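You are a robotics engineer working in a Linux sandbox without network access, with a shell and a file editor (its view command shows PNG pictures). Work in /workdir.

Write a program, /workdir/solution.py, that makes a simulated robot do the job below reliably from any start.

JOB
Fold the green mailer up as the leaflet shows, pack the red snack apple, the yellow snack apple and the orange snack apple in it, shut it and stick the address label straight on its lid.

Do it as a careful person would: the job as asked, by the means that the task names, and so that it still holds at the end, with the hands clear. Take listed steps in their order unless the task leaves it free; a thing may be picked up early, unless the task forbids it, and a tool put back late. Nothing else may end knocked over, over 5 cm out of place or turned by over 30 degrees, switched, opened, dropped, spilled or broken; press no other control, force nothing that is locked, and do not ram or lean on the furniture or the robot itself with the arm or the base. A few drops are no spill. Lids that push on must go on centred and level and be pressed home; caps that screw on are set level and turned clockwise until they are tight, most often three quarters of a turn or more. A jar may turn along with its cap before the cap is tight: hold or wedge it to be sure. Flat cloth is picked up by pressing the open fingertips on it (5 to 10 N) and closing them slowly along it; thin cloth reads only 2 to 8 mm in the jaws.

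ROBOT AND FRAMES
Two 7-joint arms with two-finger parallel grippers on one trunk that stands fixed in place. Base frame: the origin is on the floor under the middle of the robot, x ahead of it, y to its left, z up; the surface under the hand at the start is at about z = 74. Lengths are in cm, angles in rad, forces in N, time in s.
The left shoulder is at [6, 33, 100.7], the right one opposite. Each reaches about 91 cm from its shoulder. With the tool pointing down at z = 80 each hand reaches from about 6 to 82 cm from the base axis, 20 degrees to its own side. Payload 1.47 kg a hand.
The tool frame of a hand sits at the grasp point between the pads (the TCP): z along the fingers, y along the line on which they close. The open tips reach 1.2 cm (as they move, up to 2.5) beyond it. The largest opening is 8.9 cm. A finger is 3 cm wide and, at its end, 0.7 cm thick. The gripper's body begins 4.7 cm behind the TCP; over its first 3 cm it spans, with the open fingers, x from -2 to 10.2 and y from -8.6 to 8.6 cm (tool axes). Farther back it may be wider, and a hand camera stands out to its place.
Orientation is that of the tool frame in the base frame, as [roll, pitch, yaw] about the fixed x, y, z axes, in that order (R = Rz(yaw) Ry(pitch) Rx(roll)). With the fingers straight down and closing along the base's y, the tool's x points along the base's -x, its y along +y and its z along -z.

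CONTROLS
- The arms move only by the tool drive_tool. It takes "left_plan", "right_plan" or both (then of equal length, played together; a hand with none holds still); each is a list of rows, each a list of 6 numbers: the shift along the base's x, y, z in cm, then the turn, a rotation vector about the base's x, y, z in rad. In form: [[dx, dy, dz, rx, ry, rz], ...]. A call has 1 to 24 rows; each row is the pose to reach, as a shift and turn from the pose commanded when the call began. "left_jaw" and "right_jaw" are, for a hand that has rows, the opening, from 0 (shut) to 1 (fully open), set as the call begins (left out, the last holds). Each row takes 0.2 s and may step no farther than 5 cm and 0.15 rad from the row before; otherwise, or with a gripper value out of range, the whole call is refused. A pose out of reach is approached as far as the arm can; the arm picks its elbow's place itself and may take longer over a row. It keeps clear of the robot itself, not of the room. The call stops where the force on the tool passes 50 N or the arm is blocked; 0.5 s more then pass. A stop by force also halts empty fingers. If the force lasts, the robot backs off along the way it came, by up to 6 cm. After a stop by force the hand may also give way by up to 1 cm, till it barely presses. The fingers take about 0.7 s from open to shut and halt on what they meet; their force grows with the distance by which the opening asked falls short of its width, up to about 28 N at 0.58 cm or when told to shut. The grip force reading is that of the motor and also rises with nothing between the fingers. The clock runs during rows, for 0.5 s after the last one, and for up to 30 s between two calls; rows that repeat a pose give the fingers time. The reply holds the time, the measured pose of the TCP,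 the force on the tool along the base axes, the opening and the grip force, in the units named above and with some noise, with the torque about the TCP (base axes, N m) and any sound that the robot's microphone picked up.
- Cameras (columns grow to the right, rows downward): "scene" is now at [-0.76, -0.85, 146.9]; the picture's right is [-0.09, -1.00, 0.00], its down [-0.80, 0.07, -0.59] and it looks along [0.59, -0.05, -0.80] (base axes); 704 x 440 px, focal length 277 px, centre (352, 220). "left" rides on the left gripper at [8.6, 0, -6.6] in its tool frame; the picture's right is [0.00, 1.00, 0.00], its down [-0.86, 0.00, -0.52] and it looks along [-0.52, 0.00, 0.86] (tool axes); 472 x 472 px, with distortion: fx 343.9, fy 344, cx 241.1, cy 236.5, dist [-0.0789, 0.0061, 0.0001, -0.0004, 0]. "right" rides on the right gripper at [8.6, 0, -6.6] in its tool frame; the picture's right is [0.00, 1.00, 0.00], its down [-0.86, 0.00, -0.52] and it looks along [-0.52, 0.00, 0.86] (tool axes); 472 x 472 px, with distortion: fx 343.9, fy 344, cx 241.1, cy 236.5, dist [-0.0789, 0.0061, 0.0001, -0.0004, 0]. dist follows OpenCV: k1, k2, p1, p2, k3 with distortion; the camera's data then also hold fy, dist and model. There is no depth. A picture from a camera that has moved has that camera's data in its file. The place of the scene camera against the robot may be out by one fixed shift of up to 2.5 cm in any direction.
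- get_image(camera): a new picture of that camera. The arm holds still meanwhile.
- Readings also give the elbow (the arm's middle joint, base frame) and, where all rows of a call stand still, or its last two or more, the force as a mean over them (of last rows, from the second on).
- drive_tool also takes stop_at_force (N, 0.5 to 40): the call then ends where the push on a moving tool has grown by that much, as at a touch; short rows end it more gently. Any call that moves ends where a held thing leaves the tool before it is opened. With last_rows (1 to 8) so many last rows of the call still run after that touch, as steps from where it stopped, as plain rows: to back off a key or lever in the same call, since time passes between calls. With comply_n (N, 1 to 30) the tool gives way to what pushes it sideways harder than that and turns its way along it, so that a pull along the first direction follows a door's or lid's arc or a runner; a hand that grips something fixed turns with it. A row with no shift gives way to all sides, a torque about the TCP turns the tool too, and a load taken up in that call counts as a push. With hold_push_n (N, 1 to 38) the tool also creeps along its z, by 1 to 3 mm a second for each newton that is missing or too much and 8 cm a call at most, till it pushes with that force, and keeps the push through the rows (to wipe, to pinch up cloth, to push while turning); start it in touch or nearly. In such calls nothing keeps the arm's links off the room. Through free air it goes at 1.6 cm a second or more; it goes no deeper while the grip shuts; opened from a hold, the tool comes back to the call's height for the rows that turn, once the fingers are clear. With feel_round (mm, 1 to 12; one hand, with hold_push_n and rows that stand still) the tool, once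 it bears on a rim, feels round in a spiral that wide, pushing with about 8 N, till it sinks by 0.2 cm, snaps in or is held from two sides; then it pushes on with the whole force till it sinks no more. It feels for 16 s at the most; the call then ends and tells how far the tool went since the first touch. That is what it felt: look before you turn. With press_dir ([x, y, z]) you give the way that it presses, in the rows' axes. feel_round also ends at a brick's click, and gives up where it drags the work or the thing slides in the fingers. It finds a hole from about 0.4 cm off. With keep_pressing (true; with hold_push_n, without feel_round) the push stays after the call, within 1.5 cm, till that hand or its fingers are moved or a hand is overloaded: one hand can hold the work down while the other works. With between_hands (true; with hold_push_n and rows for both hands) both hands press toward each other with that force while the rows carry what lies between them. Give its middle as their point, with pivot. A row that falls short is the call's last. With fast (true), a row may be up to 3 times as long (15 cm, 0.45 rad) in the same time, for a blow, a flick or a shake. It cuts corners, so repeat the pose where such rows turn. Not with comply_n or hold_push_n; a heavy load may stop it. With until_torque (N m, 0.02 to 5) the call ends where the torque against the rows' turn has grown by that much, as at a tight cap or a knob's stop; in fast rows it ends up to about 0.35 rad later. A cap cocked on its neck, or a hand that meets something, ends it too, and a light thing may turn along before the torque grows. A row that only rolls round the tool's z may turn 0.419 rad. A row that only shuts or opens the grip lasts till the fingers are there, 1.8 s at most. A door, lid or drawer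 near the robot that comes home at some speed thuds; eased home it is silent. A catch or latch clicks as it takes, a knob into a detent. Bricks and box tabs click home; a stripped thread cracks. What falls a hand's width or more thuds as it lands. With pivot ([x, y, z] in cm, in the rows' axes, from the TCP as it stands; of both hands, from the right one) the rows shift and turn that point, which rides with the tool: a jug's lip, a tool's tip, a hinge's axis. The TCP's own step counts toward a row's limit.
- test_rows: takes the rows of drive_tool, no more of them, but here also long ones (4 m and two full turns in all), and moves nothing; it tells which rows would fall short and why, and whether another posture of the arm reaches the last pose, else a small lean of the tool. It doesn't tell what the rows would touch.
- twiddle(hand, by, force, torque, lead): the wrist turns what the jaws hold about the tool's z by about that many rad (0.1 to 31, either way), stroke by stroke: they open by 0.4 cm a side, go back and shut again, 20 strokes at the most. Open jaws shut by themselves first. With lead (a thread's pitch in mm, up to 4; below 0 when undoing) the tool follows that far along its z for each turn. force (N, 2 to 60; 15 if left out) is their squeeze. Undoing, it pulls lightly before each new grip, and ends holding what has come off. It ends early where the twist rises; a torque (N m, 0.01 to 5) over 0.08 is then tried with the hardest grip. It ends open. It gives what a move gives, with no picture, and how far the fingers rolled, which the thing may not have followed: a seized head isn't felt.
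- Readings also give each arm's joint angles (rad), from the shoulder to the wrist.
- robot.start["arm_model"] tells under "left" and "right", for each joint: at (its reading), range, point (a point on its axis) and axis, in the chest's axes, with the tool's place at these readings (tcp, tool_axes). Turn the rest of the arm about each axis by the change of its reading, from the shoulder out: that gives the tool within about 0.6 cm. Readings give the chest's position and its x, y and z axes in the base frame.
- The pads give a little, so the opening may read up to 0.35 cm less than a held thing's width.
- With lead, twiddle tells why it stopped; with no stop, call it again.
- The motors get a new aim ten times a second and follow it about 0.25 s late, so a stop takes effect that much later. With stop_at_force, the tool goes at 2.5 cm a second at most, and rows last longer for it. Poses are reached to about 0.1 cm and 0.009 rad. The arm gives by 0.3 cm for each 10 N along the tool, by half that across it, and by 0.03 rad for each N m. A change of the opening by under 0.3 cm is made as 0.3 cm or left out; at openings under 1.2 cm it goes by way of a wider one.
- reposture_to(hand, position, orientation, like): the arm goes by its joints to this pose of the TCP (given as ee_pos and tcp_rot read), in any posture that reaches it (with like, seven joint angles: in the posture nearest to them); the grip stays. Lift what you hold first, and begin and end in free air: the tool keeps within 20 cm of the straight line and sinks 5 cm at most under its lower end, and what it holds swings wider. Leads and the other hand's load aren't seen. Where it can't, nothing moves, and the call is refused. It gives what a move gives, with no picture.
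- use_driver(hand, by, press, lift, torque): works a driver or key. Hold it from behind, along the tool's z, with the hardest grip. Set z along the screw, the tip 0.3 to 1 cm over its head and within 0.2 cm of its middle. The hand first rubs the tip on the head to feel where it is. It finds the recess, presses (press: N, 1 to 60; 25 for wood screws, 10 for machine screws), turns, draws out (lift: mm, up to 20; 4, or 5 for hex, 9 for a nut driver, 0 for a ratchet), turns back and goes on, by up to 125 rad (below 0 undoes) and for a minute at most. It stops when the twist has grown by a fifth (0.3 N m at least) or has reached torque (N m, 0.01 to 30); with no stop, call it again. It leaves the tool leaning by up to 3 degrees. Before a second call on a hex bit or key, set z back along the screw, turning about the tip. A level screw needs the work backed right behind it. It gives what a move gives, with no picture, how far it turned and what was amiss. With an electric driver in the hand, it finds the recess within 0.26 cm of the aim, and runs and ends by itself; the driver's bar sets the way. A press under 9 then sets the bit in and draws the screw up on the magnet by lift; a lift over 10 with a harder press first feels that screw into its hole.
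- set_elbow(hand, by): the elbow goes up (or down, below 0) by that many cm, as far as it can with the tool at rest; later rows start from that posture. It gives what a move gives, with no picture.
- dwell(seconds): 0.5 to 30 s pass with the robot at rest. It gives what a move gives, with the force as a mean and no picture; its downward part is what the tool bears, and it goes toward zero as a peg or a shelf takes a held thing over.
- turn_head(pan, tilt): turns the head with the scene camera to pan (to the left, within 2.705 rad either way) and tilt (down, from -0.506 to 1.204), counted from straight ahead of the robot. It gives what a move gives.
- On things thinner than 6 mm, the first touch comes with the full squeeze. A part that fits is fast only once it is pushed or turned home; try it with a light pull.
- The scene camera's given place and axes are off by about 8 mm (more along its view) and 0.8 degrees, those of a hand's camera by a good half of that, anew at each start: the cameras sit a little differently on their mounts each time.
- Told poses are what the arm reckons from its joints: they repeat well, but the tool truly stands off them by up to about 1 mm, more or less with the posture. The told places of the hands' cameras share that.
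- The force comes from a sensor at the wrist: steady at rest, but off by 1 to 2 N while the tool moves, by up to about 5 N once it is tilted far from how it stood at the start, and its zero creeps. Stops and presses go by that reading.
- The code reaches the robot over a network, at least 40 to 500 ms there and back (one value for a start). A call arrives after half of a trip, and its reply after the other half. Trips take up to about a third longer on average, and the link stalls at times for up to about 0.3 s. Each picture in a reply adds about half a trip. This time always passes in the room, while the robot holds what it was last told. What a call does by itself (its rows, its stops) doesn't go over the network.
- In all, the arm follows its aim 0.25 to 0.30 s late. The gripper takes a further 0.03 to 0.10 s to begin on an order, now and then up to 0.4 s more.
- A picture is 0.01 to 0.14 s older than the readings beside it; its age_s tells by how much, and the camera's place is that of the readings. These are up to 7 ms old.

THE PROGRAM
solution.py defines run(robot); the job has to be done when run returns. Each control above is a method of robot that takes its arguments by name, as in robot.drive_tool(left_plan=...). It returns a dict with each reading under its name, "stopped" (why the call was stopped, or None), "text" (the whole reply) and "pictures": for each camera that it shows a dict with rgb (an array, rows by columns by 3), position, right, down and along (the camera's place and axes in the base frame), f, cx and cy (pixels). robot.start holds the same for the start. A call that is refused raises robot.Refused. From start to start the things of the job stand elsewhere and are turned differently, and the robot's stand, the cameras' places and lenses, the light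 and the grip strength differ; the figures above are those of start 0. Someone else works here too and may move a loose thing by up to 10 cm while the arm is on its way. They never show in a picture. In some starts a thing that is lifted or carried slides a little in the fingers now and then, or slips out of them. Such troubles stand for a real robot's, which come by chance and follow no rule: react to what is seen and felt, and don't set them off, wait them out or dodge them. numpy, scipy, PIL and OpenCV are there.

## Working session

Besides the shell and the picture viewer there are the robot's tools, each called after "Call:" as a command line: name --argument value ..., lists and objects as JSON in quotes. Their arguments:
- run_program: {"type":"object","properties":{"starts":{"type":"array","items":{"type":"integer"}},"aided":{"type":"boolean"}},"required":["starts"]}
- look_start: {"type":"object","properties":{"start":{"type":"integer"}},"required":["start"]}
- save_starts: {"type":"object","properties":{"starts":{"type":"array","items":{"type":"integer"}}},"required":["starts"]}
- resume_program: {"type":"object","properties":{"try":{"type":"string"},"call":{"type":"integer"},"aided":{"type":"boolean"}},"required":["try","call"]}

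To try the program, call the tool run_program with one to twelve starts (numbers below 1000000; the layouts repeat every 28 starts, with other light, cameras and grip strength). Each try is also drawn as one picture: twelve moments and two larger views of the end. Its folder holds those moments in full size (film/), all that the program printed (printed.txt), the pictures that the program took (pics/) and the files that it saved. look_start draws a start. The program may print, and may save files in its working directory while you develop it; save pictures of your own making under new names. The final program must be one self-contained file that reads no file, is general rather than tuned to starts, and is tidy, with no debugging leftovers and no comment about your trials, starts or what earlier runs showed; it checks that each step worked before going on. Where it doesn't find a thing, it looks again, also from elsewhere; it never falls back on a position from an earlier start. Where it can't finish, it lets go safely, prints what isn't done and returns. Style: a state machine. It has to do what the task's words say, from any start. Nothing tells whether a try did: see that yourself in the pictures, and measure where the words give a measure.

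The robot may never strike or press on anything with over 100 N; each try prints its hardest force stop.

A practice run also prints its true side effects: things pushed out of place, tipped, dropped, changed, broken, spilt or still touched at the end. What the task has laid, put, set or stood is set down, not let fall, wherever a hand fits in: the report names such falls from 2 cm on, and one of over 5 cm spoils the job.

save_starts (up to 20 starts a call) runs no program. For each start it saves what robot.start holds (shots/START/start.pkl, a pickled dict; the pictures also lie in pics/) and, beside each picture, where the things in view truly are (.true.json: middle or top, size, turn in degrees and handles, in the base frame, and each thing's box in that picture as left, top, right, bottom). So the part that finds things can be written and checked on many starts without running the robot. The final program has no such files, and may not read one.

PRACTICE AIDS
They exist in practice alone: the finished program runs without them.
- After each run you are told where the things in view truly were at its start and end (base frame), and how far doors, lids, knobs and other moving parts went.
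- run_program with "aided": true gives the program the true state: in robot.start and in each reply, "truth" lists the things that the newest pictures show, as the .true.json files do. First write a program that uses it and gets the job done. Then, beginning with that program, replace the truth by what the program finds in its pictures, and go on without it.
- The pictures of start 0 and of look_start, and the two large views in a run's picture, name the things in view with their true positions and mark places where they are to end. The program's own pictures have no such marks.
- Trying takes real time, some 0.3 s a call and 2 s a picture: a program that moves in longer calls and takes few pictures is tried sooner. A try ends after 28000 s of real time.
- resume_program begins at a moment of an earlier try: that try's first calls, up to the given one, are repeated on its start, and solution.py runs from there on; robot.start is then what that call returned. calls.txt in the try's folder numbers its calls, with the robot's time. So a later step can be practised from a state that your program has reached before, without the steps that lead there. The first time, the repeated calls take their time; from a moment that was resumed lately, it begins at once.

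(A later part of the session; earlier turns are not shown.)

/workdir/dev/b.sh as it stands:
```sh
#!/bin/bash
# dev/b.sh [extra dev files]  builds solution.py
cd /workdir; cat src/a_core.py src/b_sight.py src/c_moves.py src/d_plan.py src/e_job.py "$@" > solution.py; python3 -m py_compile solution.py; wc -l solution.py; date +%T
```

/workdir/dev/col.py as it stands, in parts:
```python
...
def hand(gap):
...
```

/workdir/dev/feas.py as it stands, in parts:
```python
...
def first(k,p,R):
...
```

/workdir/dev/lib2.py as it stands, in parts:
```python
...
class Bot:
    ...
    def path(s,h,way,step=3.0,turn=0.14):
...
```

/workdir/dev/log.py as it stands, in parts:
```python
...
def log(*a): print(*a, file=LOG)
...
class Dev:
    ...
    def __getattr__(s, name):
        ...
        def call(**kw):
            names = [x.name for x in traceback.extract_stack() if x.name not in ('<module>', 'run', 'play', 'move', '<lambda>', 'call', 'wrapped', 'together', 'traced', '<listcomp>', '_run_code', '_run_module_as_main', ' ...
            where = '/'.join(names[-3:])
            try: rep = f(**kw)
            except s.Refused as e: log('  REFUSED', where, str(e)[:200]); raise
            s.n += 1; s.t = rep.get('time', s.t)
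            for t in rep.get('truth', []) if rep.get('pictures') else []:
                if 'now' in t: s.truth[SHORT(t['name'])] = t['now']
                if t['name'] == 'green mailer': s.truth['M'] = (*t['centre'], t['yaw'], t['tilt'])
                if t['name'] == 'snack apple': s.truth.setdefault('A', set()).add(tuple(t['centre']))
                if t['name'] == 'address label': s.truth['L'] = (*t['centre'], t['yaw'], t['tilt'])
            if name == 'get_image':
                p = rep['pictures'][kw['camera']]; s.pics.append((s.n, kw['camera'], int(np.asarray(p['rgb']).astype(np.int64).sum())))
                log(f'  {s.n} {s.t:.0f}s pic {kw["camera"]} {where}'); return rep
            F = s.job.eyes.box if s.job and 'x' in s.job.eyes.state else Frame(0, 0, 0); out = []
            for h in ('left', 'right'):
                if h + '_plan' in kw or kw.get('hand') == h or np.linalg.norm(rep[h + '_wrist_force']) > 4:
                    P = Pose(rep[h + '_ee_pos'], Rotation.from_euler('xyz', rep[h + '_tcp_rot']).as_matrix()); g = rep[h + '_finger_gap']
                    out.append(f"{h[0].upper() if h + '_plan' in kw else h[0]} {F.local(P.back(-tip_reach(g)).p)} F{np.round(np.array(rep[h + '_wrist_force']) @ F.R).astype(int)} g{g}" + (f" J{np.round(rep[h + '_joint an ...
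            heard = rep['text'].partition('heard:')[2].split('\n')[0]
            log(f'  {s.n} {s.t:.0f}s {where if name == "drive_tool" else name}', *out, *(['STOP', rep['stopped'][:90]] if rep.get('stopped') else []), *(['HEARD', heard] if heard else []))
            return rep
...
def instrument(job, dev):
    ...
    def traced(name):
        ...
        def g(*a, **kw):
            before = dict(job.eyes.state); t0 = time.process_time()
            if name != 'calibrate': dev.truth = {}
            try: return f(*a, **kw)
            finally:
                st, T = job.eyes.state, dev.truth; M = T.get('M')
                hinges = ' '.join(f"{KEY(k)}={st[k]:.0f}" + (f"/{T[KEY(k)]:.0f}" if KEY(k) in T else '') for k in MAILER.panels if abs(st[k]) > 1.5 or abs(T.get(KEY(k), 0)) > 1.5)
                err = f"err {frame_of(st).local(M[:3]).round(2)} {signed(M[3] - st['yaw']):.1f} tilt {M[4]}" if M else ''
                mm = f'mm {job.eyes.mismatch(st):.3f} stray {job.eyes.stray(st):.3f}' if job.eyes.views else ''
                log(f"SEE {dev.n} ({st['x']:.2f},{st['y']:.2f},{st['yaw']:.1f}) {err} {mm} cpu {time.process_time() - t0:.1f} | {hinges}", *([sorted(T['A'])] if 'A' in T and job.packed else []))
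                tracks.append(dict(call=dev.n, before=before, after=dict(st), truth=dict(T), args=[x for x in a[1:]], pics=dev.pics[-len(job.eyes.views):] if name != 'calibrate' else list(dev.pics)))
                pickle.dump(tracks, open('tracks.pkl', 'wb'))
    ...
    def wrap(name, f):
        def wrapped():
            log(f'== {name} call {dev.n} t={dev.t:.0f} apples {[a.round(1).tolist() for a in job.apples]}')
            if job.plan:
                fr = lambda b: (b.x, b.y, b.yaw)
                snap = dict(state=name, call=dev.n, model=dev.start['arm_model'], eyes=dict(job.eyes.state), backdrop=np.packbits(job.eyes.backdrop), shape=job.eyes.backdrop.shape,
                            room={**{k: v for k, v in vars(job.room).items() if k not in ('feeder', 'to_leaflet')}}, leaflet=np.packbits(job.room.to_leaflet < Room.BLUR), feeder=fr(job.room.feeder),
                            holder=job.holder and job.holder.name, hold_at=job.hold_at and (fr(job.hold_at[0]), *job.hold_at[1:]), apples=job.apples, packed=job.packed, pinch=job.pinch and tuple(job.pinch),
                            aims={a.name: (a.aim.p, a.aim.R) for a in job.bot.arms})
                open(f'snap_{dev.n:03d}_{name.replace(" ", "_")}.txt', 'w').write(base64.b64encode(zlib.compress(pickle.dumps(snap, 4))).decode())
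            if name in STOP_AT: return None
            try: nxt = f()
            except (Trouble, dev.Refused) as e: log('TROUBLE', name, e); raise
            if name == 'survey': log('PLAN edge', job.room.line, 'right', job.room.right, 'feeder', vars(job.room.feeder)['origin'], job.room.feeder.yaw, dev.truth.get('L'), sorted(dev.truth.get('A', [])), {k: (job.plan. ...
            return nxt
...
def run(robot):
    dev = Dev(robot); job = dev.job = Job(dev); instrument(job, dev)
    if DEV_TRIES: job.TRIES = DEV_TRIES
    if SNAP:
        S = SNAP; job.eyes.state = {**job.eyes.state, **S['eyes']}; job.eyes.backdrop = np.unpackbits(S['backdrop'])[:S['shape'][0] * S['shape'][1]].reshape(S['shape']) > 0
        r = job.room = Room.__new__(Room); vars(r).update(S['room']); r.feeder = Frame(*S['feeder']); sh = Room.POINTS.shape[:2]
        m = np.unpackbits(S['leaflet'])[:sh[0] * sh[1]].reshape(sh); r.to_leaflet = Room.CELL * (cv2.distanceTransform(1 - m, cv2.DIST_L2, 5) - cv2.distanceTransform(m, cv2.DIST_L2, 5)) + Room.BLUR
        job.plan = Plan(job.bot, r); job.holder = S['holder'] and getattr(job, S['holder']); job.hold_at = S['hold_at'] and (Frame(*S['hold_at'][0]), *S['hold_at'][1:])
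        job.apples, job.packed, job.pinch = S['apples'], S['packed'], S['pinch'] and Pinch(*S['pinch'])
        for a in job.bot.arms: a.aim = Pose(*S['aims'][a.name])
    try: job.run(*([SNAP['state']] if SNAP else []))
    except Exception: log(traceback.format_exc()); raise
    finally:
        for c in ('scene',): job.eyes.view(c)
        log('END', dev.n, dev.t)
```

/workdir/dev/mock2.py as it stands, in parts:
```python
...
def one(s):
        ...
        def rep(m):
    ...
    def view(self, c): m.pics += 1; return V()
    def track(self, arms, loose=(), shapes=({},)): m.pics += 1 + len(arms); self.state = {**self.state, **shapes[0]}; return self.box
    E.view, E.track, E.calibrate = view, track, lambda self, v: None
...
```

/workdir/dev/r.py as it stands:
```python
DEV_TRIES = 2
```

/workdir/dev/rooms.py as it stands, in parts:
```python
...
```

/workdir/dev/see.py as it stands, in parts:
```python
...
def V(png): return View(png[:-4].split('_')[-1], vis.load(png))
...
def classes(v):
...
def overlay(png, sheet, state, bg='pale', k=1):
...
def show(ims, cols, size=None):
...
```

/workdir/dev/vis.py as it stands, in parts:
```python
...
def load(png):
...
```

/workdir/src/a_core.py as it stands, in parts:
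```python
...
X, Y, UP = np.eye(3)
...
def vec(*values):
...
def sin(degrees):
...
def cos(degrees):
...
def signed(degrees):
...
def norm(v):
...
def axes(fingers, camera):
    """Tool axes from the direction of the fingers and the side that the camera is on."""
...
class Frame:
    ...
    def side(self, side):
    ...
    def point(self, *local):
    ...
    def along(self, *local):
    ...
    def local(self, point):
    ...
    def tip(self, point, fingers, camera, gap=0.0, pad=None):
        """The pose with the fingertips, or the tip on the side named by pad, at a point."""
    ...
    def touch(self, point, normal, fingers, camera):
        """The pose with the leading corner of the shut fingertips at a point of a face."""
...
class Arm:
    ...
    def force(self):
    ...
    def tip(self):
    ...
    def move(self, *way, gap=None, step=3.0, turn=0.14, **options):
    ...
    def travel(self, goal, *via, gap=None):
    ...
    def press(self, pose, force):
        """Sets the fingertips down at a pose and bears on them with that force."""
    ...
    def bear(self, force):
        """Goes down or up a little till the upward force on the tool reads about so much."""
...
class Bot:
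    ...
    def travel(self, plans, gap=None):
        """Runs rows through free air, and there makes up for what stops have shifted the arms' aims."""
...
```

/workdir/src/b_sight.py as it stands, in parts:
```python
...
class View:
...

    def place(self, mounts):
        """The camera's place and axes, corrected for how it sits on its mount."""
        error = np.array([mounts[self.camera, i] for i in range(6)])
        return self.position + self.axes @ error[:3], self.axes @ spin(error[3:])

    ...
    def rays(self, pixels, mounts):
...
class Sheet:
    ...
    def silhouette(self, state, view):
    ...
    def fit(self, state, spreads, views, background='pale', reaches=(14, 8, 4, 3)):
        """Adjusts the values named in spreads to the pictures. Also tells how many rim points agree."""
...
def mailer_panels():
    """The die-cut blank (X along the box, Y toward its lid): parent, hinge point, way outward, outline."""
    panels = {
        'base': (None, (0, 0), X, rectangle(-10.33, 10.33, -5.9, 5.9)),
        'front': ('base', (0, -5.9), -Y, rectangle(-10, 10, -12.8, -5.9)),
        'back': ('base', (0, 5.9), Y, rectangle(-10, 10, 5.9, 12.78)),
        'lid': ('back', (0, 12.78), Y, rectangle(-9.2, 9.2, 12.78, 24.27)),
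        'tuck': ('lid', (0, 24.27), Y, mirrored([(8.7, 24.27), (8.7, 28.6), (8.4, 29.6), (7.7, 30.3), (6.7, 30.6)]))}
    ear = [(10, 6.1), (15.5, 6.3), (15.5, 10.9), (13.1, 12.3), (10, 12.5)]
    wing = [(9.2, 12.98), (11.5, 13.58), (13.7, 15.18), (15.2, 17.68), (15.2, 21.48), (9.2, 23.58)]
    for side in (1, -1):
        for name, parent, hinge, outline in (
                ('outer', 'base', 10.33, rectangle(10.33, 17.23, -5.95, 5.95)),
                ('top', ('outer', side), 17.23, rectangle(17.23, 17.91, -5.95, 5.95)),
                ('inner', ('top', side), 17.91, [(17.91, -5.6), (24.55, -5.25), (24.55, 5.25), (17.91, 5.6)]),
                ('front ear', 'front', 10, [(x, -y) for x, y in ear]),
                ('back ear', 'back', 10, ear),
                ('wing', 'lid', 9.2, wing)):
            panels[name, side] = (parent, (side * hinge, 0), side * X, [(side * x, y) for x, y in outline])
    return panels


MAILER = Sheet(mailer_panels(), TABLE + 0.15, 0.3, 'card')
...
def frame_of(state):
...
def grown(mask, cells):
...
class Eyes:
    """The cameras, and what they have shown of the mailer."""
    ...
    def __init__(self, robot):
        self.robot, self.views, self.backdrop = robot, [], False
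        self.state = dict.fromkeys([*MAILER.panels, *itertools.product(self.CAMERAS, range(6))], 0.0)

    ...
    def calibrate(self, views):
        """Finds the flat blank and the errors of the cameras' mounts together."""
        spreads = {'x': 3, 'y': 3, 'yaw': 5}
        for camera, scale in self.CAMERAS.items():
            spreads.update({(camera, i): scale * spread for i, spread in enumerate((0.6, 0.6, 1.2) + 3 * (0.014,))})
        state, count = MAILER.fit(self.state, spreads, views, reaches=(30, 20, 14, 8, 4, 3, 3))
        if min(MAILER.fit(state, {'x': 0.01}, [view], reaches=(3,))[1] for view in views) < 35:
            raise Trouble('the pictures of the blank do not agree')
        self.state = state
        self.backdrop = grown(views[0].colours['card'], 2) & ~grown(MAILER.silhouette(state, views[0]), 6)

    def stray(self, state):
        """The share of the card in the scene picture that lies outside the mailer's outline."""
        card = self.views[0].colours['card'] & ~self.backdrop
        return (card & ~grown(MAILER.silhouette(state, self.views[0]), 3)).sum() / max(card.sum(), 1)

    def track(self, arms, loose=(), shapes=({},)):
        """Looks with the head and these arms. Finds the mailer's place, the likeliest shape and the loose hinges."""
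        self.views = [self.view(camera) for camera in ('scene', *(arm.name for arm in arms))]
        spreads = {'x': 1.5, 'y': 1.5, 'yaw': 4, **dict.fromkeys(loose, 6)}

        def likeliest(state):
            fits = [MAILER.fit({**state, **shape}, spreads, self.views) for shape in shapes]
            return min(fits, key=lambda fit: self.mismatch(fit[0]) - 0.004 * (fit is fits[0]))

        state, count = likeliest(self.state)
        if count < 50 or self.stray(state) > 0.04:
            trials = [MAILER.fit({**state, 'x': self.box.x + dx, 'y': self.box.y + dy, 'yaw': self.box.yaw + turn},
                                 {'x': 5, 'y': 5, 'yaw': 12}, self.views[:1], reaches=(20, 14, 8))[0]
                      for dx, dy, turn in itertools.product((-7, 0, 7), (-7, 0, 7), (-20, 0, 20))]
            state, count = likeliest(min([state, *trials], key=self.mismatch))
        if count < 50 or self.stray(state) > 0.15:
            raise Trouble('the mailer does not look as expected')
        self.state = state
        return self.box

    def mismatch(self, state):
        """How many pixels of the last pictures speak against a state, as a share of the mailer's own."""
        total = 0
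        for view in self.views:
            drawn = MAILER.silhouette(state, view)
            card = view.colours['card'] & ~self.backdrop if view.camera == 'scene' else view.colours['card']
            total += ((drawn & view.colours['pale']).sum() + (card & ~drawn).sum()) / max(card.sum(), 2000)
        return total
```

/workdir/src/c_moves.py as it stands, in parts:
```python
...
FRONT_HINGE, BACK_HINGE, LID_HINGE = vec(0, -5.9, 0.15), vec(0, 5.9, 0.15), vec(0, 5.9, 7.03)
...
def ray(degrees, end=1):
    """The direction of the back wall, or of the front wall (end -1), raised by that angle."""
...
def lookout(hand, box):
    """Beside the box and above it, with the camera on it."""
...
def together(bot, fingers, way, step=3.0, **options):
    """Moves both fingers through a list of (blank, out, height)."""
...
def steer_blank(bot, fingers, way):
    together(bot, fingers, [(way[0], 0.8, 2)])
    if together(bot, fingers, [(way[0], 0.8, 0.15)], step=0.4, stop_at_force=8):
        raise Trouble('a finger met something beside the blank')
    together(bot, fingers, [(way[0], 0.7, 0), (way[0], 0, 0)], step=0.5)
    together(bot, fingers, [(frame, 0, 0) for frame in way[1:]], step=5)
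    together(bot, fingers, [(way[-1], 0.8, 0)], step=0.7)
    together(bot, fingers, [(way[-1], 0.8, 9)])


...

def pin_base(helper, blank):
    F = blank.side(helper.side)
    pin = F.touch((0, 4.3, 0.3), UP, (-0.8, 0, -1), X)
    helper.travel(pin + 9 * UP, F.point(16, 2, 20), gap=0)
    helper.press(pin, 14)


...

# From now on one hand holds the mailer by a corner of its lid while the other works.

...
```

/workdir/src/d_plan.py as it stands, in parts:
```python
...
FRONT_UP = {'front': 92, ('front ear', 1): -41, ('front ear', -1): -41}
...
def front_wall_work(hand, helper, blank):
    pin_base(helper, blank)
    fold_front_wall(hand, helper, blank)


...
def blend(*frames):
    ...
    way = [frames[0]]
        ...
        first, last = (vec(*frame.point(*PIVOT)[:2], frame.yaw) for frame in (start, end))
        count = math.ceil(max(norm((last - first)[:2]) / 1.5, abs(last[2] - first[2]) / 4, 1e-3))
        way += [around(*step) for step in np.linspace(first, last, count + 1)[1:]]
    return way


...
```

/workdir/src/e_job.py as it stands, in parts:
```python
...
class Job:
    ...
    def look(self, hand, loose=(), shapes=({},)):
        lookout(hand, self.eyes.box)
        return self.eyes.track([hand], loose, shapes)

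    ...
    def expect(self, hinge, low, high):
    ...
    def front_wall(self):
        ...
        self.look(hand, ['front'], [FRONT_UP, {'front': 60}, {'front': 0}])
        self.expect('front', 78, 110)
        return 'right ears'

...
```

```bash
cd /workdir; grep -n -A34 "^def front_wall\|^def fold_front" dev/ops4.py dev/ops3.py | cut -c1-210 | head -80; grep -l "^def front_wall\|^def fold_front" runs/03*/solution.py; head -30 runs/031_start7/printed.txt | cut -c1-200
```

```text
held t=124.6 l: tip=[1.77 4.4  1.06] F=[-1.8 -4.7 12.9] g=0.0
140 t=131.8 l: tip=[1.81 4.48 1.04] F=[ 0.2 -2.3 11.4] g=0.0 r: tip=[ 1.93 -2.62  4.59] F=[-1.5 -2.9  4.6] g=0.0
150 t=133.1 l: tip=[1.8  4.5  1.04] F=[-0.3 -1.9 11.5] g=0.0 r: tip=[ 1.92 -2.13  4.07] F=[ 1.2 -6.1 10.6] g=0.0
160 t=134.3 l: tip=[1.78 4.55 1.05] F=[ 0.4 -1.  10.6] g=0.0 r: tip=[ 1.94 -1.73  3.58] F=[ 2.4 -8.5 17.4] g=0.0
ANG 160 (48.4, -0.2, 74.1, -90.0, 0) LfrontE=-36 RfrontE=-36 back=52 front=150
168 t=135.8 l: tip=[1.78 4.55 1.04] F=[ 0.2 -1.1 11.1] g=0.0 r: tip=[ 1.92 -1.29  2.75] F=[ 1.  -4.7 13.5] g=0.0
174 t=137.0 l: tip=[1.78 4.55 1.05] F=[ 0.4 -0.6 10.5] g=0.0 r: tip=[ 1.94 -1.26  2.56] F=[ 3.5 -9.  23.1] g=0.0
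179 t=138.2 l: tip=[1.78 4.55 1.05] F=[ 0.4 -0.3 10.1] g=0.0 r: tip=[ 1.92 -1.22  2.52] F=[  5.3 -12.3  31.1] g=0.0
ANG 179 (48.4, -0.2, 74.1, -90.0, 0) LfrontE=-79 RfrontE=-79 back=52 front=162
ANG rest (48.4, -0.2, 74.1, -90.0, 0) LfrontE=-41 RfrontE=-41 back=52 front=93
ANG free (48.3, -0.1, 74.1, -90.0, 0) LfrontE=-41 RfrontE=-41 back=52 front=93 tuck flap=1
ANG ear a (48.2, -0.1, 74.2, -90.0, 0) LfrontE=-41 RfrontE=-39 back=52 front=80
ANG ear a rest (48.2, -0.1, 74.2, -90.0, 0) LfrontE=-41 RfrontE=-39 front=80
swept t=170.1 l: tip=[ 7.52 -5.21  2.9 ] F=[25.2 -5.8  0.3] g=4.11 r: tip=[-8.52 -6.21  4.44] F=[-24.5   4.3   5.6] g=0.33
ANG swept (49.0, -2.3, 74.2, -92.0, 0) LfrontE=-140 RfrontE=-39 back=50 front=80
flat t=175.1 l: tip=[ 7.43 -6.34  2.72] F=[23.9 -2.9  0.1] g=2.28 r: tip=[-8.5  -6.17  4.46] F=[-23.7   4.5   5.5] g=0.33
ANG flat (49.0, -2.1, 74.2, -92.0, 1) LfrontE=-140 RfrontE=-39 back=50 front=79
ANG ear rest (48.2, -0.4, 74.3, -90.0, 1) LfrontE=-99 RfrontE=-38 back=50 front=80
```

```bash
cd /workdir; grep -n -A24 "^def front" runs/023_start7/solution.py | cut -c1-200 | head -50; head -14 runs/023_start7/printed.txt | cut -c1-200; grep -n -B3 -A14 "'held'" runs/031_start7/solution.py | cut -c1-200 | tail -42
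```

```text
   press [-5.2  4.6 22.9]
   press [-4.2  3.8 19.3]
   press [-3.3  2.9 15.3]
held t=60.7 l: tip=[2.63 3.38 0.87] F=[-2.8 -3.4 15.3] g=0.0
ANG held M=(39.7, 2.5, 74.1, -92.0, 0) back=57.5 front=1.2
123 t=71.7 l: tip=[2.68 3.88 0.9 ] F=[-0.2  4.5 12.1] g=0.0 r: tip=[ 3.13 -4.7   4.27] F=[ 0.5 -3.9  0.8] g=0.0
ANG  M=(40.2, 2.5, 74.1, -92.0, 0) back=55.8 front=117.6
123 later t=82.8 r: tip=[ 3.12 -4.69  4.27] F=[ 0.2 -3.5  0.5] g=0.0
110 t=84.3 r: tip=[ 3.04 -5.66  4.88] F=[ 0.4 -1.5  1.3] g=0.0
100 t=85.9 r: tip=[ 3.07 -6.53  5.09] F=[-0.3 -1.1  0.6] g=0.0
90 t=87.5 r: tip=[ 3.05 -7.41  5.08] F=[-0.2 -1.5  0.6] g=0.0
80 t=89.1 r: tip=[ 3.02 -8.39  5.08] F=[-0.1 -0.6  0.3] g=0.0
70 t=90.7 r: tip=[ 3.12 -9.22  4.78] F=[-0.5  0.1  0.1] g=0.0
60 t=92.3 r: tip=[  3.1  -10.14   4.35] F=[-0.3 -0.1  0. ] g=0.0
390-    box = Frame(48.1, -0.1, -90); F = box
391-    R.grip(4); R.move(R.aim + F.along(0, -1.5, 8), R.aim + F.along(3, -4, 9))
392-    h = corner(F, (0.5, 4.3, 0.3), (0.6, 0.0, -1), -X)
393:    L.travel(h + 10 * UP, gap=0); press(L, h, 16); say('held', F, L)
394-    def P(th, r=5.4):
395-        return corner(F, FRONT_HINGE + 3.2 * X + r * ray(th, -1) + 0.15 * ray(th - 90, -1) - 0.7 * Y, (-0.55, 0.02, -1), X)
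396-    R.travel(P(55) + F.along(0, -1, 6), gap=0)
397-    R.move(*[P(t) for t in range(55, 141, 5)], step=1); say('140', F, L, R)
398-    for t in (150, 160, 168, 174, 179):
399-        if R.move(P(t - 4), P(t), step=1, stop_at_force=25): print('stopped')
400-        say(t, F, L, R)
401-        if t in (160, 179): truth(b, t, ('right',))
402-    R.move(*[P(t) for t in range(170, 59, -8)], step=1.5); truth(b, 'rest', ('right',))
403-    R.move(P(55) + F.along(0, -1, 7)); L.move(h + F.along(-3, 0, 8), h + F.along(-14, 0, 14))
404-    box = true_frame(b, 'free', ('right', 'scene'), box)
405-    g = front_grip(box, 80, 7); R.travel(g + box.along(0, -1, 9), gap=6); R.move(g); R.grip(0)
406-    F = box.side(-1); d, n = ray(80, -1), ray(170, -1)
407-    def E(x, gap, v=3.0, out=0.4):
```

```bash
cd /workdir; grep -n -B14 -A16 "say('held'" runs/023_start7/solution.py | cut -c1-200 | tail -48
```

```text
159-    k=SIDE[h]
160-    for s,t in walls:
161-        b.travel(h,moved(F,ear(F,k,s,t,0,1.0,6),(0,0,3)))
162-        b.go(h,[ear(F,k,s,t,0,1.0,6),ear(F,k,s,t,0,1.0)])
163-        b.go(h,[ear(F,k,s,t,p) for p in range(0,91,10)]); b.say('ear90',F,*HANDS)
164-        b.go(h,[ear(F,k,s,t,p) for p in (100,110,120,120,120)]); b.say('ear120',F,*HANDS); b.angles('',(h,))
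165-        b.go(h,[ear(F,k,s,t,90),ear(F,k,s,t,70,0,7)])
166-def run(robot):
167-    b=Bot(robot)
168-    F=Frame(39.7,2.5,-92)
169-    b.go('left',[corner(F,(-8,-3,2),(0.15,0.6,-0.79),-Y)])
170-    zl=(0.45,0.05,-1)
171-    b.rows({'left':b.route('left',corner(F,(1.5,3.5,3),zl,-X)),'right':b.route('right',F.pose((16,0,22),-UP,Y))},{'right':0})
172-    hold(b,'left',F,(1.5,3.5),zl,-X)
173:    b.say('held',F,'left'); F=b.frame(('right',),'held')
174-    b.go('right',[ramp(F,(-13.5,10)),ramp(F,(-13.5,-3)),ramp(F,(-12.55,-3))])
175-    b.go('right',[ramp(F,c) for c in [(-11.4,0.6),(-10,3)]+[arc(t) for t in range(55,124,6)]+[arc(123)]*3],step=0.7); b.say('123',F,*HANDS); d=b.angles('',('right',))
176-    if d.get('front',0)<60: return
177-    b.last=robot.dwell(seconds=10); b.say('123 later',F,'right')
178-    for t in (110,100,90,80,70,60):
179-        b.go('right',[ramp(F,arc(t))]*4); b.say(str(t),F,'right')
180-    b.angles('rest',('right',))
181-    b.go('right',[moved(F,ramp(F,arc(55)),(0,0,8))])
182-    b.go('left',[corner(F,(-9,2,14),zl,-X)])
183-    F=b.frame(('scene',),'front')
184-    b.travel('right',moved(F,pinch(F,1),(0,-1,8)),gap=6)
185-    b.go('right',[pinch(F,1)]); b.jaw('right',0); b.say('pinch',F,'right')
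186-    G=Frame(48,0,-90)
187-    b.go('right',[pinch(G,1)],step=1.5); b.say('moved',G,'right'); F=b.frame(('right','scene'),'moved')
188-    push_ears(b,'left',F)
189-    b.angles('',('scene',))
```

```bash
cd /workdir; cat > dev/trk.py <<'E'
exec(open('/workdir/dev/see.py').read())
import pickle, os
def tracks(run):
    T = pickle.load(open(f'runs/{run}/tracks.pkl', 'rb')); cache = f'runs/{run}/sums.pkl'
    if not os.path.exists(cache): pickle.dump({int(np.asarray(Image.open(f).convert('RGB')).astype(np.int64).sum()): f for f in glob.glob(f'runs/{run}/pics/*.png')}, open(cache, 'wb'))
    sums = pickle.load(open(cache, 'rb'))
    for t in T: t['files'] = [sums.get(p[2]) for p in t['pics']]
    return {t['call']: t for t in T}
def KEY(k): return k if isinstance(k, str) else ('R' if k[1] > 0 else 'L') + k[0].replace(' ear', 'E')
E
cat > dev/ov.py <<'E'
# ov.py [-c] run:call ... overlays of the belief (-c: with colour classes)
exec(open('/workdir/dev/trk.py').read())
ims = []; C = '-c' in sys.argv; H = '-h' in sys.argv
for a in sys.argv[1:]:
    if a[0] == '-': continue
    run, calls = a.split(':'); T = tracks(run)
    for c in calls.split(','):
        t = T[int(c)]
        for f in t['files'][H:]:
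            im = overlay(f, MAILER, t['after']); k = classes(V(f))
            if 'scene' in f: im, k = [cv2.resize(x[70:340, 215:485], (472, 472), interpolation=cv2.INTER_CUBIC) for x in (im, k)]
            cv2.putText(im, f'{run[-2:]}:{c} {f[-13:-4]}', (4, 16), 0, .5, (255, 0, 0), 1); ims += [im] + [k] * C
show(ims, 4, 0.8)
E
python3 dev/ov.py -c 047_start3:77,155 047_start1:34
```

```text
(no output)
```

View /workdir/dev/m.png

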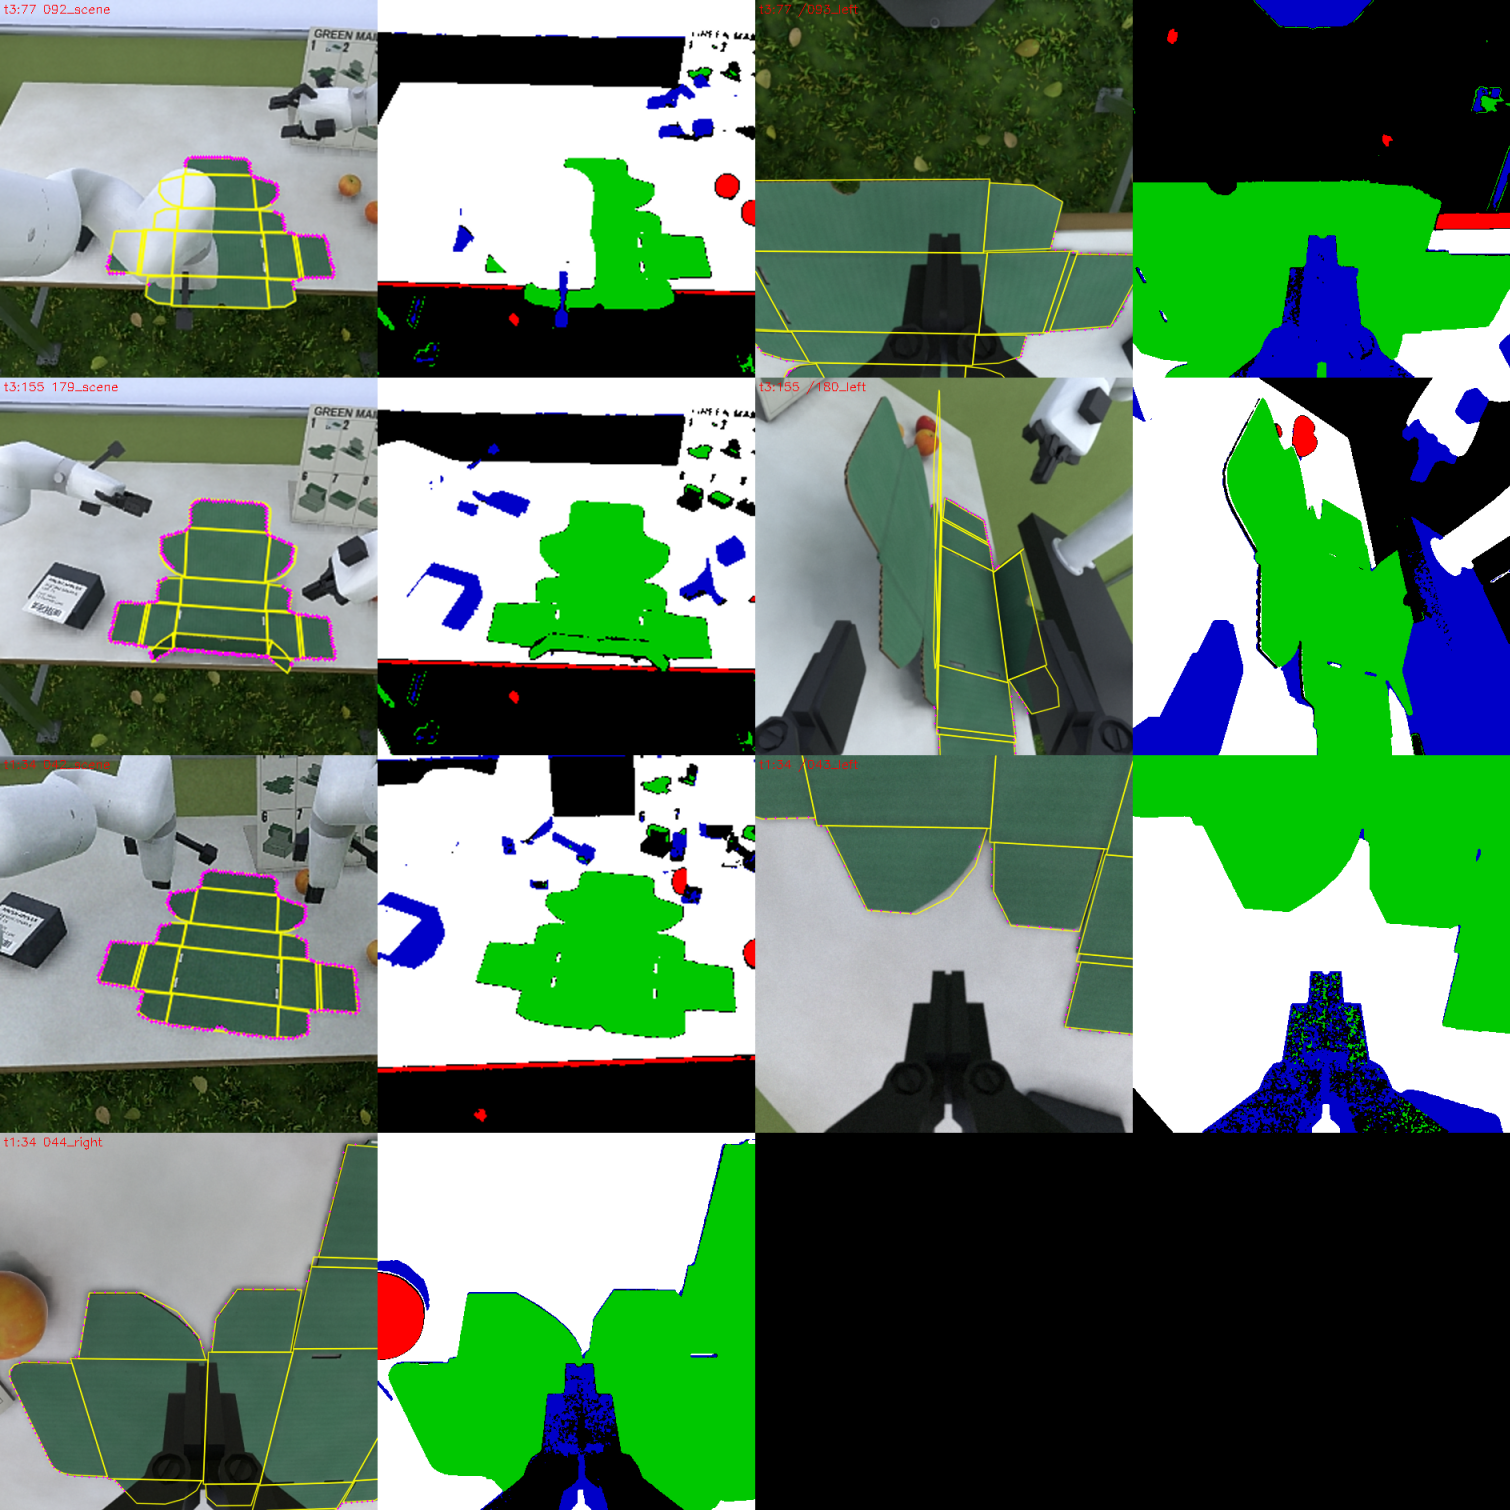

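```bash
cd /workdir; for s in 1 3 7 8 14; do grep -o "E\[[^]]*\]" runs/047_start$s/log.txt | tr -d 'E[]' | awk '$2<0{if($2<m)m=$2} END{print m}'; done; head -8 runs/047_start8/log.txt | cut -c1-170; python3 - <<'E'
exec(open('dev/trk.py').read())
t=tracks('047_start1')[34]; st=t['after']; F=frame_of(st)
for f in t['files'][1:]:
    v=V(f); c=max(cv2.findContours(v.colours['card'].astype(np.uint8),cv2.RETR_EXTERNAL,cv2.CHAIN_APPROX_NONE)[0],key=len)[:,0].astype(float)
    e,r=v.rays(c,st); P=F.local(e+r*((74.2-e[2])/r[:,2:]))[:,:2]; P[:,0]=abs(P[:,0])
    m=(P[:,0]>9.3)&(P[:,1]>6.5)&(P[:,1]<24.5)&(P[:,0]<17)
    print(cv2.approxPolyDP(P[m].astype(np.float32),0.08,False)[:,0].round(2).tolist())
E
```

```text
-49
-47
-43
-46
-46
== survey call 0 t=0 apples []
  1 4s reposture_to l [37.01 38.01 39.81] F[0 0 0] g8.88 J[-0.1 -0.5 -0.   2.  -0.   1.7 -0.2] E[ -4  32 129]
  2 7s reposture_to r [ 36.96 -37.99  39.78] F[0 0 0] g8.88 J[-0.2 -0.5 -0.   2.  -0.   1.7 -0.2] E[ -4 -32 129]
  3 7s pic scene survey/view
  4 13s survey/travel/travel L [ 5.97 -2.96 25.76] F[0 0 0] g8.88
  5 13s pic left survey/view
  6 17s survey/travel/travel L [ 4.1  13.19 18.88] F[0 0 0] g8.88
  7 17s pic left survey/view
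[[9.319999694824219, 23.530000686645508], [14.949999809265137, 21.549999237060547], [15.0, 17.950000762939453], [13.270000457763672, 15.59000015258789], [12.050000190734863, 14.420000076293945], [10.9399995803833, 13.6899995803833], [10.050000190734863, 13.34000015258789], [9.350000381469727, 13.239999771118164], [9.34000015258789, 13.0], [9.75, 12.970000267028809], [10.109999656677246, 12.609999656677246], [12.9399995803833, 12.390000343322754], [15.270000457763672, 11.050000190734863], [15.260000228881836, 6.670000076293945], [15.069999694824219, 6.5]]
[[15.390000343322754, 6.559999942779541], [15.40999984741211, 10.960000038146973], [13.0600004196167, 12.270000457763672], [10.329999923706055, 12.470000267028809], [9.930000305175781, 12.779999732971191], [9.350000381469727, 12.890000343322754], [9.4399995803833, 13.09000015258789], [10.319999694824219, 13.239999771118164], [11.25, 13.630000114440918], [11.989999771118164, 14.130000114440918], [13.180000305175781, 15.199999809265137], [14.699999809265137, 17.170000076293945], [15.140000343322754, 17.8799991607666], [15.149999618530273, 21.299999237060547], [14.109999656677246, 21.799999237060547], [9.489999771118164, 23.40999984741211], [9.319999694824219, 23.649999618530273], [9.430000305175781, 23.3700008392334], [11.460000038146973, 22.690000534057617], [11.460000038146973, 22.59000015258789], [11.84000015258789, 22.440000534057617], [12.039999961853027, 22.469999313354492], [10.40999984741211, 21.149999618530273], [9.449999809265137, 20.540000915527344]]
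```

```bash
cd /workdir
python3 - <<'E'
def sub(p, *pairs):
    s=open(p).read()
    for a,b in zip(pairs[::2],pairs[1::2]):
        assert s.count(a)==1,(p,a,s.count(a)); s=s.replace(a,b)
    open(p,'w').write(s)
open('dev/sub.py','w').write('''def sub(p, *pairs):
    p='/workdir/src/'+p+'.py' if '/' not in p else p; s=open(p).read()
    for a,b in zip(pairs[::2],pairs[1::2]):
        if isinstance(a,tuple): i=s.index(a[0]); j=s.index(a[1],i); s=s[:i]+b+s[j:]; continue
        assert s.count(a)==1,(p,a,s.count(a)); s=s.replace(a,b)
    open(p,'w').write(s)
''')
E
python3 - <<'E'
exec(open('dev/sub.py').read())
sub('c_moves',
("    together(bot, fingers, [(way[0], 0.7, 0), (way[0], 0, 0)]","    together(bot, fingers, [(way[-1], 0.8, 9)])"),
"""    together(bot, fingers, [(way[0], 0.7, -0.25), (way[0], 0, -0.25)], step=0.4)
    together(bot, fingers, [(frame, 0, -0.25) for frame in way[1:]], step=5)
    together(bot, fingers, [(way[-1], 0.2, -0.1), (way[-1], 0.8, 0.1)], step=0.7)
""",
("def pin_base(","# From now on one hand"),
'''def pin_base(helper, blank, y, force):
    F = blank.side(helper.side)
    pin = F.touch((0, y, 0.3), UP, (-0.8, 0, -1), X)
    if helper.aim and norm(helper.aim.p - pin.p) < 5:
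        helper.move(helper.aim + 1.5 * UP)
    else:
        helper.travel(pin + 9 * UP, F.point(16, 2, 20), gap=0)
    helper.press(pin, force)


def on_front_wall(angle):
    return FRONT_HINGE + 3.2 * X + 5.4 * ray(angle, -1) + 0.15 * ray(angle - 90, -1)


def raise_front_wall(hand, blank):
    F, fingers = blank.side(hand.side), vec(0, sin(18), -cos(18))

    def ramp(*point):
        return F.tip(vec(*point) - 1.5 * axes(fingers, Y)[:, 0], fingers, Y)

    hand.travel(ramp(3.2, -13.5, 9), gap=0)
    hand.move(ramp(3.2, -13.5, -3), ramp(3.2, -12.55, -3))
    hand.move(ramp(3.2, -11.4, 0.6), ramp(3.2, -10, 3), *[ramp(*on_front_wall(angle)) for angle in range(55, 110, 6)],
              step=0.7)
    hand.move(*[ramp(*on_front_wall(angle)) for angle in (95, 75, 55)], ramp(3.2, -12.5, 6.5), step=1.5)


def over_front_wall(F, angle):
    return F.touch(on_front_wall(angle) - 0.7 * Y, UP, (-0.55, 0, -1), X)


def poise_at_front_wall(hand, blank):
    hand.travel(over_front_wall(blank.side(hand.side), 50) + blank.along(0, -3.5, 4), gap=0)


def fold_front_wall(hand, helper, blank):
    F = blank.side(hand.side)
    over, idle = functools.partial(over_front_wall, F), hand.force[2]
    hand.move(over(50) + F.along(0, -3, 0), *[over(angle) for angle in (*range(50, 171, 5), 173)], step=1)
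    hand.bear(idle + 26)
    hand.move(*[over(angle) for angle in range(166, 59, -10)], over(55) + F.along(0, -1, 6), step=1.5)
    helper.move(helper.aim + 3 * UP, helper.aim + F.along(-6, -2, 12), helper.aim + F.along(-16, -5, 16))


''')
sub('d_plan',"""    pin_base(helper, blank)
    fold_front_wall(hand, helper, blank)""","""    pin_base(helper, blank, 2.5, 18)
    raise_front_wall(hand, blank)
    poise_at_front_wall(hand, blank)
    fold_front_wall(hand, helper, blank)""",
"norm((last - first)[:2]) / 1.5, abs(last[2] - first[2]) / 4","norm((last - first)[:2]) / 1.2, abs(last[2] - first[2]) / 3")
sub('e_job',("        lookout(hand, self.eyes.box)\n        pin_base","        self.expect('front', 78, 110)"),
"""        blank = self.look(hand, ['front'])
        if self.eyes.state['front'] < 40:
            pin_base(helper, blank, 2.5, 18)
            raise_front_wall(hand, self.eyes.track([hand]))
            poise_at_front_wall(hand, self.eyes.box)
            blank = self.eyes.track([hand], ['front'], [{'front': 55}, {'front': 15}])
            self.expect('front', 40, 110)
        pin_base(helper, blank, 4.3, 14)
        poise_at_front_wall(hand, blank)
        fold_front_wall(hand, helper, blank)
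        self.look(hand, ['front', 'back'], [FRONT_UP, {'front': 60}])
""")
sub('b_sight',
"ear = [(10, 6.1), (15.5, 6.3), (15.5, 10.9), (13.1, 12.3), (10, 12.5)]","ear = [(10, 6.1), (15.35, 6.5), (15.35, 11), (13, 12.33), (10, 12.55)]",
"wing = [(9.2, 12.98), (11.5, 13.58), (13.7, 15.18), (15.2, 17.68), (15.2, 21.48), (9.2, 23.58)]","wing = [(9.2, 13.05), (11.1, 13.65), (13.2, 15.4), (15.1, 17.9), (15.1, 21.45), (9.2, 23.55)]",
"self.robot, self.views, self.backdrop = robot, [], False","self.robot, self.views = robot, []",
"        self.backdrop = grown(views[0].colours['card'], 2) & ~grown(MAILER.silhouette(state, views[0]), 6)\n","",
("    def stray(self, state):","    def track("),
'''    def stray(self, state):
        """The share of the card near the mailer in the scene picture that lies outside its outline."""
        distance = cv2.distanceTransform(np.uint8(~MAILER.silhouette(state, self.views[0])), cv2.DIST_L2, 3)
        near = distance[self.views[0].card & (distance < 50)]
        return (near > 3).sum() / max(len(near), 1)

''',
("        def likeliest(state):","        state, count = likeliest(self.state)"),
'''        def fitted(state):
            state = MAILER.fit(state, spreads, self.views, reaches=(14, 8))[0]
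            for hinge in loose:
                trials = {turn: {**state, hinge: state[hinge] + turn} for turn in range(-18, 19, 3)}
                state = trials[min(trials, key=lambda turn: self.mismatch(trials[turn]) + 0.0006 * abs(turn))]
            return MAILER.fit(state, spreads, self.views, reaches=(8, 4, 3))

        def likeliest(state):
            fits = [fitted({**state, **shape}) for shape in shapes]
            return min(fits, key=lambda fit: self.mismatch(fit[0]) - 0.004 * (fit is fits[0]))

''',
"""            card = view.colours['card'] & ~self.backdrop if view.camera == 'scene' else view.colours['card']
            total += ((drawn & view.colours['pale']).sum() + (card & ~drawn).sum()) / max(card.sum(), 2000)""",
"""            total += ((drawn & view.colours['pale']).sum() + (view.card & ~drawn).sum()) / max(view.card.sum(), 2000)""",
"""    def place(self, mounts):""",
'''    @functools.cached_property
    def card(self):
        """Where the card shows, without specks and without the leaflet's small drawings of it."""
        _, labels, stats, _ = cv2.connectedComponentsWithStats(self.colours['card'].astype(np.uint8))
        return self.colours['card'] & (stats[:, 4] > 300)[labels]

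    def place(self, mounts):''')
sub('/workdir/dev/log.py',"backdrop=np.packbits(job.eyes.backdrop), shape=job.eyes.backdrop.shape,","",
"; job.eyes.backdrop = np.unpackbits(S['backdrop'])[:S['shape'][0] * S['shape'][1]].reshape(S['shape']) > 0","",
"if abs(rep[h + '_joint angles'][2]) > .3 or name != 'drive_tool' else ''","if abs(rep[h + '_joint angles'][2]) > 1.2 or abs(rep[h + '_elbow'][1]) > 51 or abs(rep[h + '_joint angles'][6]) > 2.95 else ''",
"args=[x for x in a[1:]],","args=list(a[1:]),")
E
cat > dev/rt.py <<'E'
# rt.py run:calls(all) ... re-runs the tracker on saved pictures
exec(open('/workdir/dev/trk.py').read())
def retrack(t, args=None):
    e = Eyes(None); e.state = dict(t['before']); vs = iter([V(f) for f in t['files']]); e.view = lambda c: next(vs)
    class A: name = 'x'
    t0 = time.process_time(); err = ''
    try: e.track([A] * (len(t['files']) - 1), *(t['args'] if args is None else args))
    except Trouble as x: err = str(x)
    st, T = e.state, t['truth']; M = T.get('M')
    h = ' '.join(f"{KEY(k)}={st[k]:.0f}" + (f"/{T[KEY(k)]:.0f}" if KEY(k) in T else '') for k in MAILER.panels if abs(st[k] - T.get(KEY(k), t['before'][k])) > 2.5 or k in (t['args'] or [[]])[0])
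    print(t['call'], f"err {frame_of(st).local(M[:3]).round(2)[:2]} {signed(M[3] - st['yaw']):.1f}" if M else '', f'mm {e.mismatch(st):.3f} stray {e.stray(st):.3f} cpu {time.process_time() - t0:.1f}', h, err); return e
if __name__ == '__main__':
  for a in sys.argv[1:]:
    run, calls = a.split(':'); T = tracks(run); print(run)
    for c in (list(T)[1:] if calls == 'all' else map(int, calls.split(','))): retrack(T[c])
E
python3 dev/rt.py 047_start3:94,122,152,155,168 047_start1:34; python3 dev/mock2.py 7 3
```

```text
047_start3
94 err [0.15 0.05] 0.6 mm 0.223 stray 0.000 cpu 0.2 back=55/54 
122 err [0.11 0.03] 0.4 mm 0.087 stray 0.000 cpu 0.2 front=8 
152 err [0.02 0.15] 0.6 mm 0.094 stray 0.000 cpu 0.2 front=89 
155 err [-0.15  0.2 ] 0.3 mm 0.064 stray 0.000 cpu 0.1 back=43 
168 err [-0.08  0.21] -0.1 mm 0.064 stray 0.000 cpu 0.1 back=43/44 
047_start1
34 err [ 0.03 -0.08] 0.4 mm 0.094 stray 0.000 cpu 0.1  
The mailer is folded, packed, shut and labelled.
== 7: sim 771s calls 326 pics 101 parks 2 cpu 12s 
     front_wall/fold_front_wall: hands 3.19
     front_wall/fold_front_wall: arms 13.64
     shut/shut_lid: hands 3.88
     shut/look/lookout/travel/travel: r mailer 1.34
The mailer is folded, packed, shut and labelled.
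== 3: sim 814s calls 342 pics 109 parks 2 cpu 13s 
     front_wall/fold_front_wall: hands 3.19
     front_wall/fold_front_wall: arms 13.64
     shut/shut_lid: hands 3.88
     shut/look/lookout/travel/travel: r mailer 1.34
```

```bash
cd /workdir; dev/b.sh dev/log.py dev/r.py
```

```text
2050 solution.py
14:14:29
```

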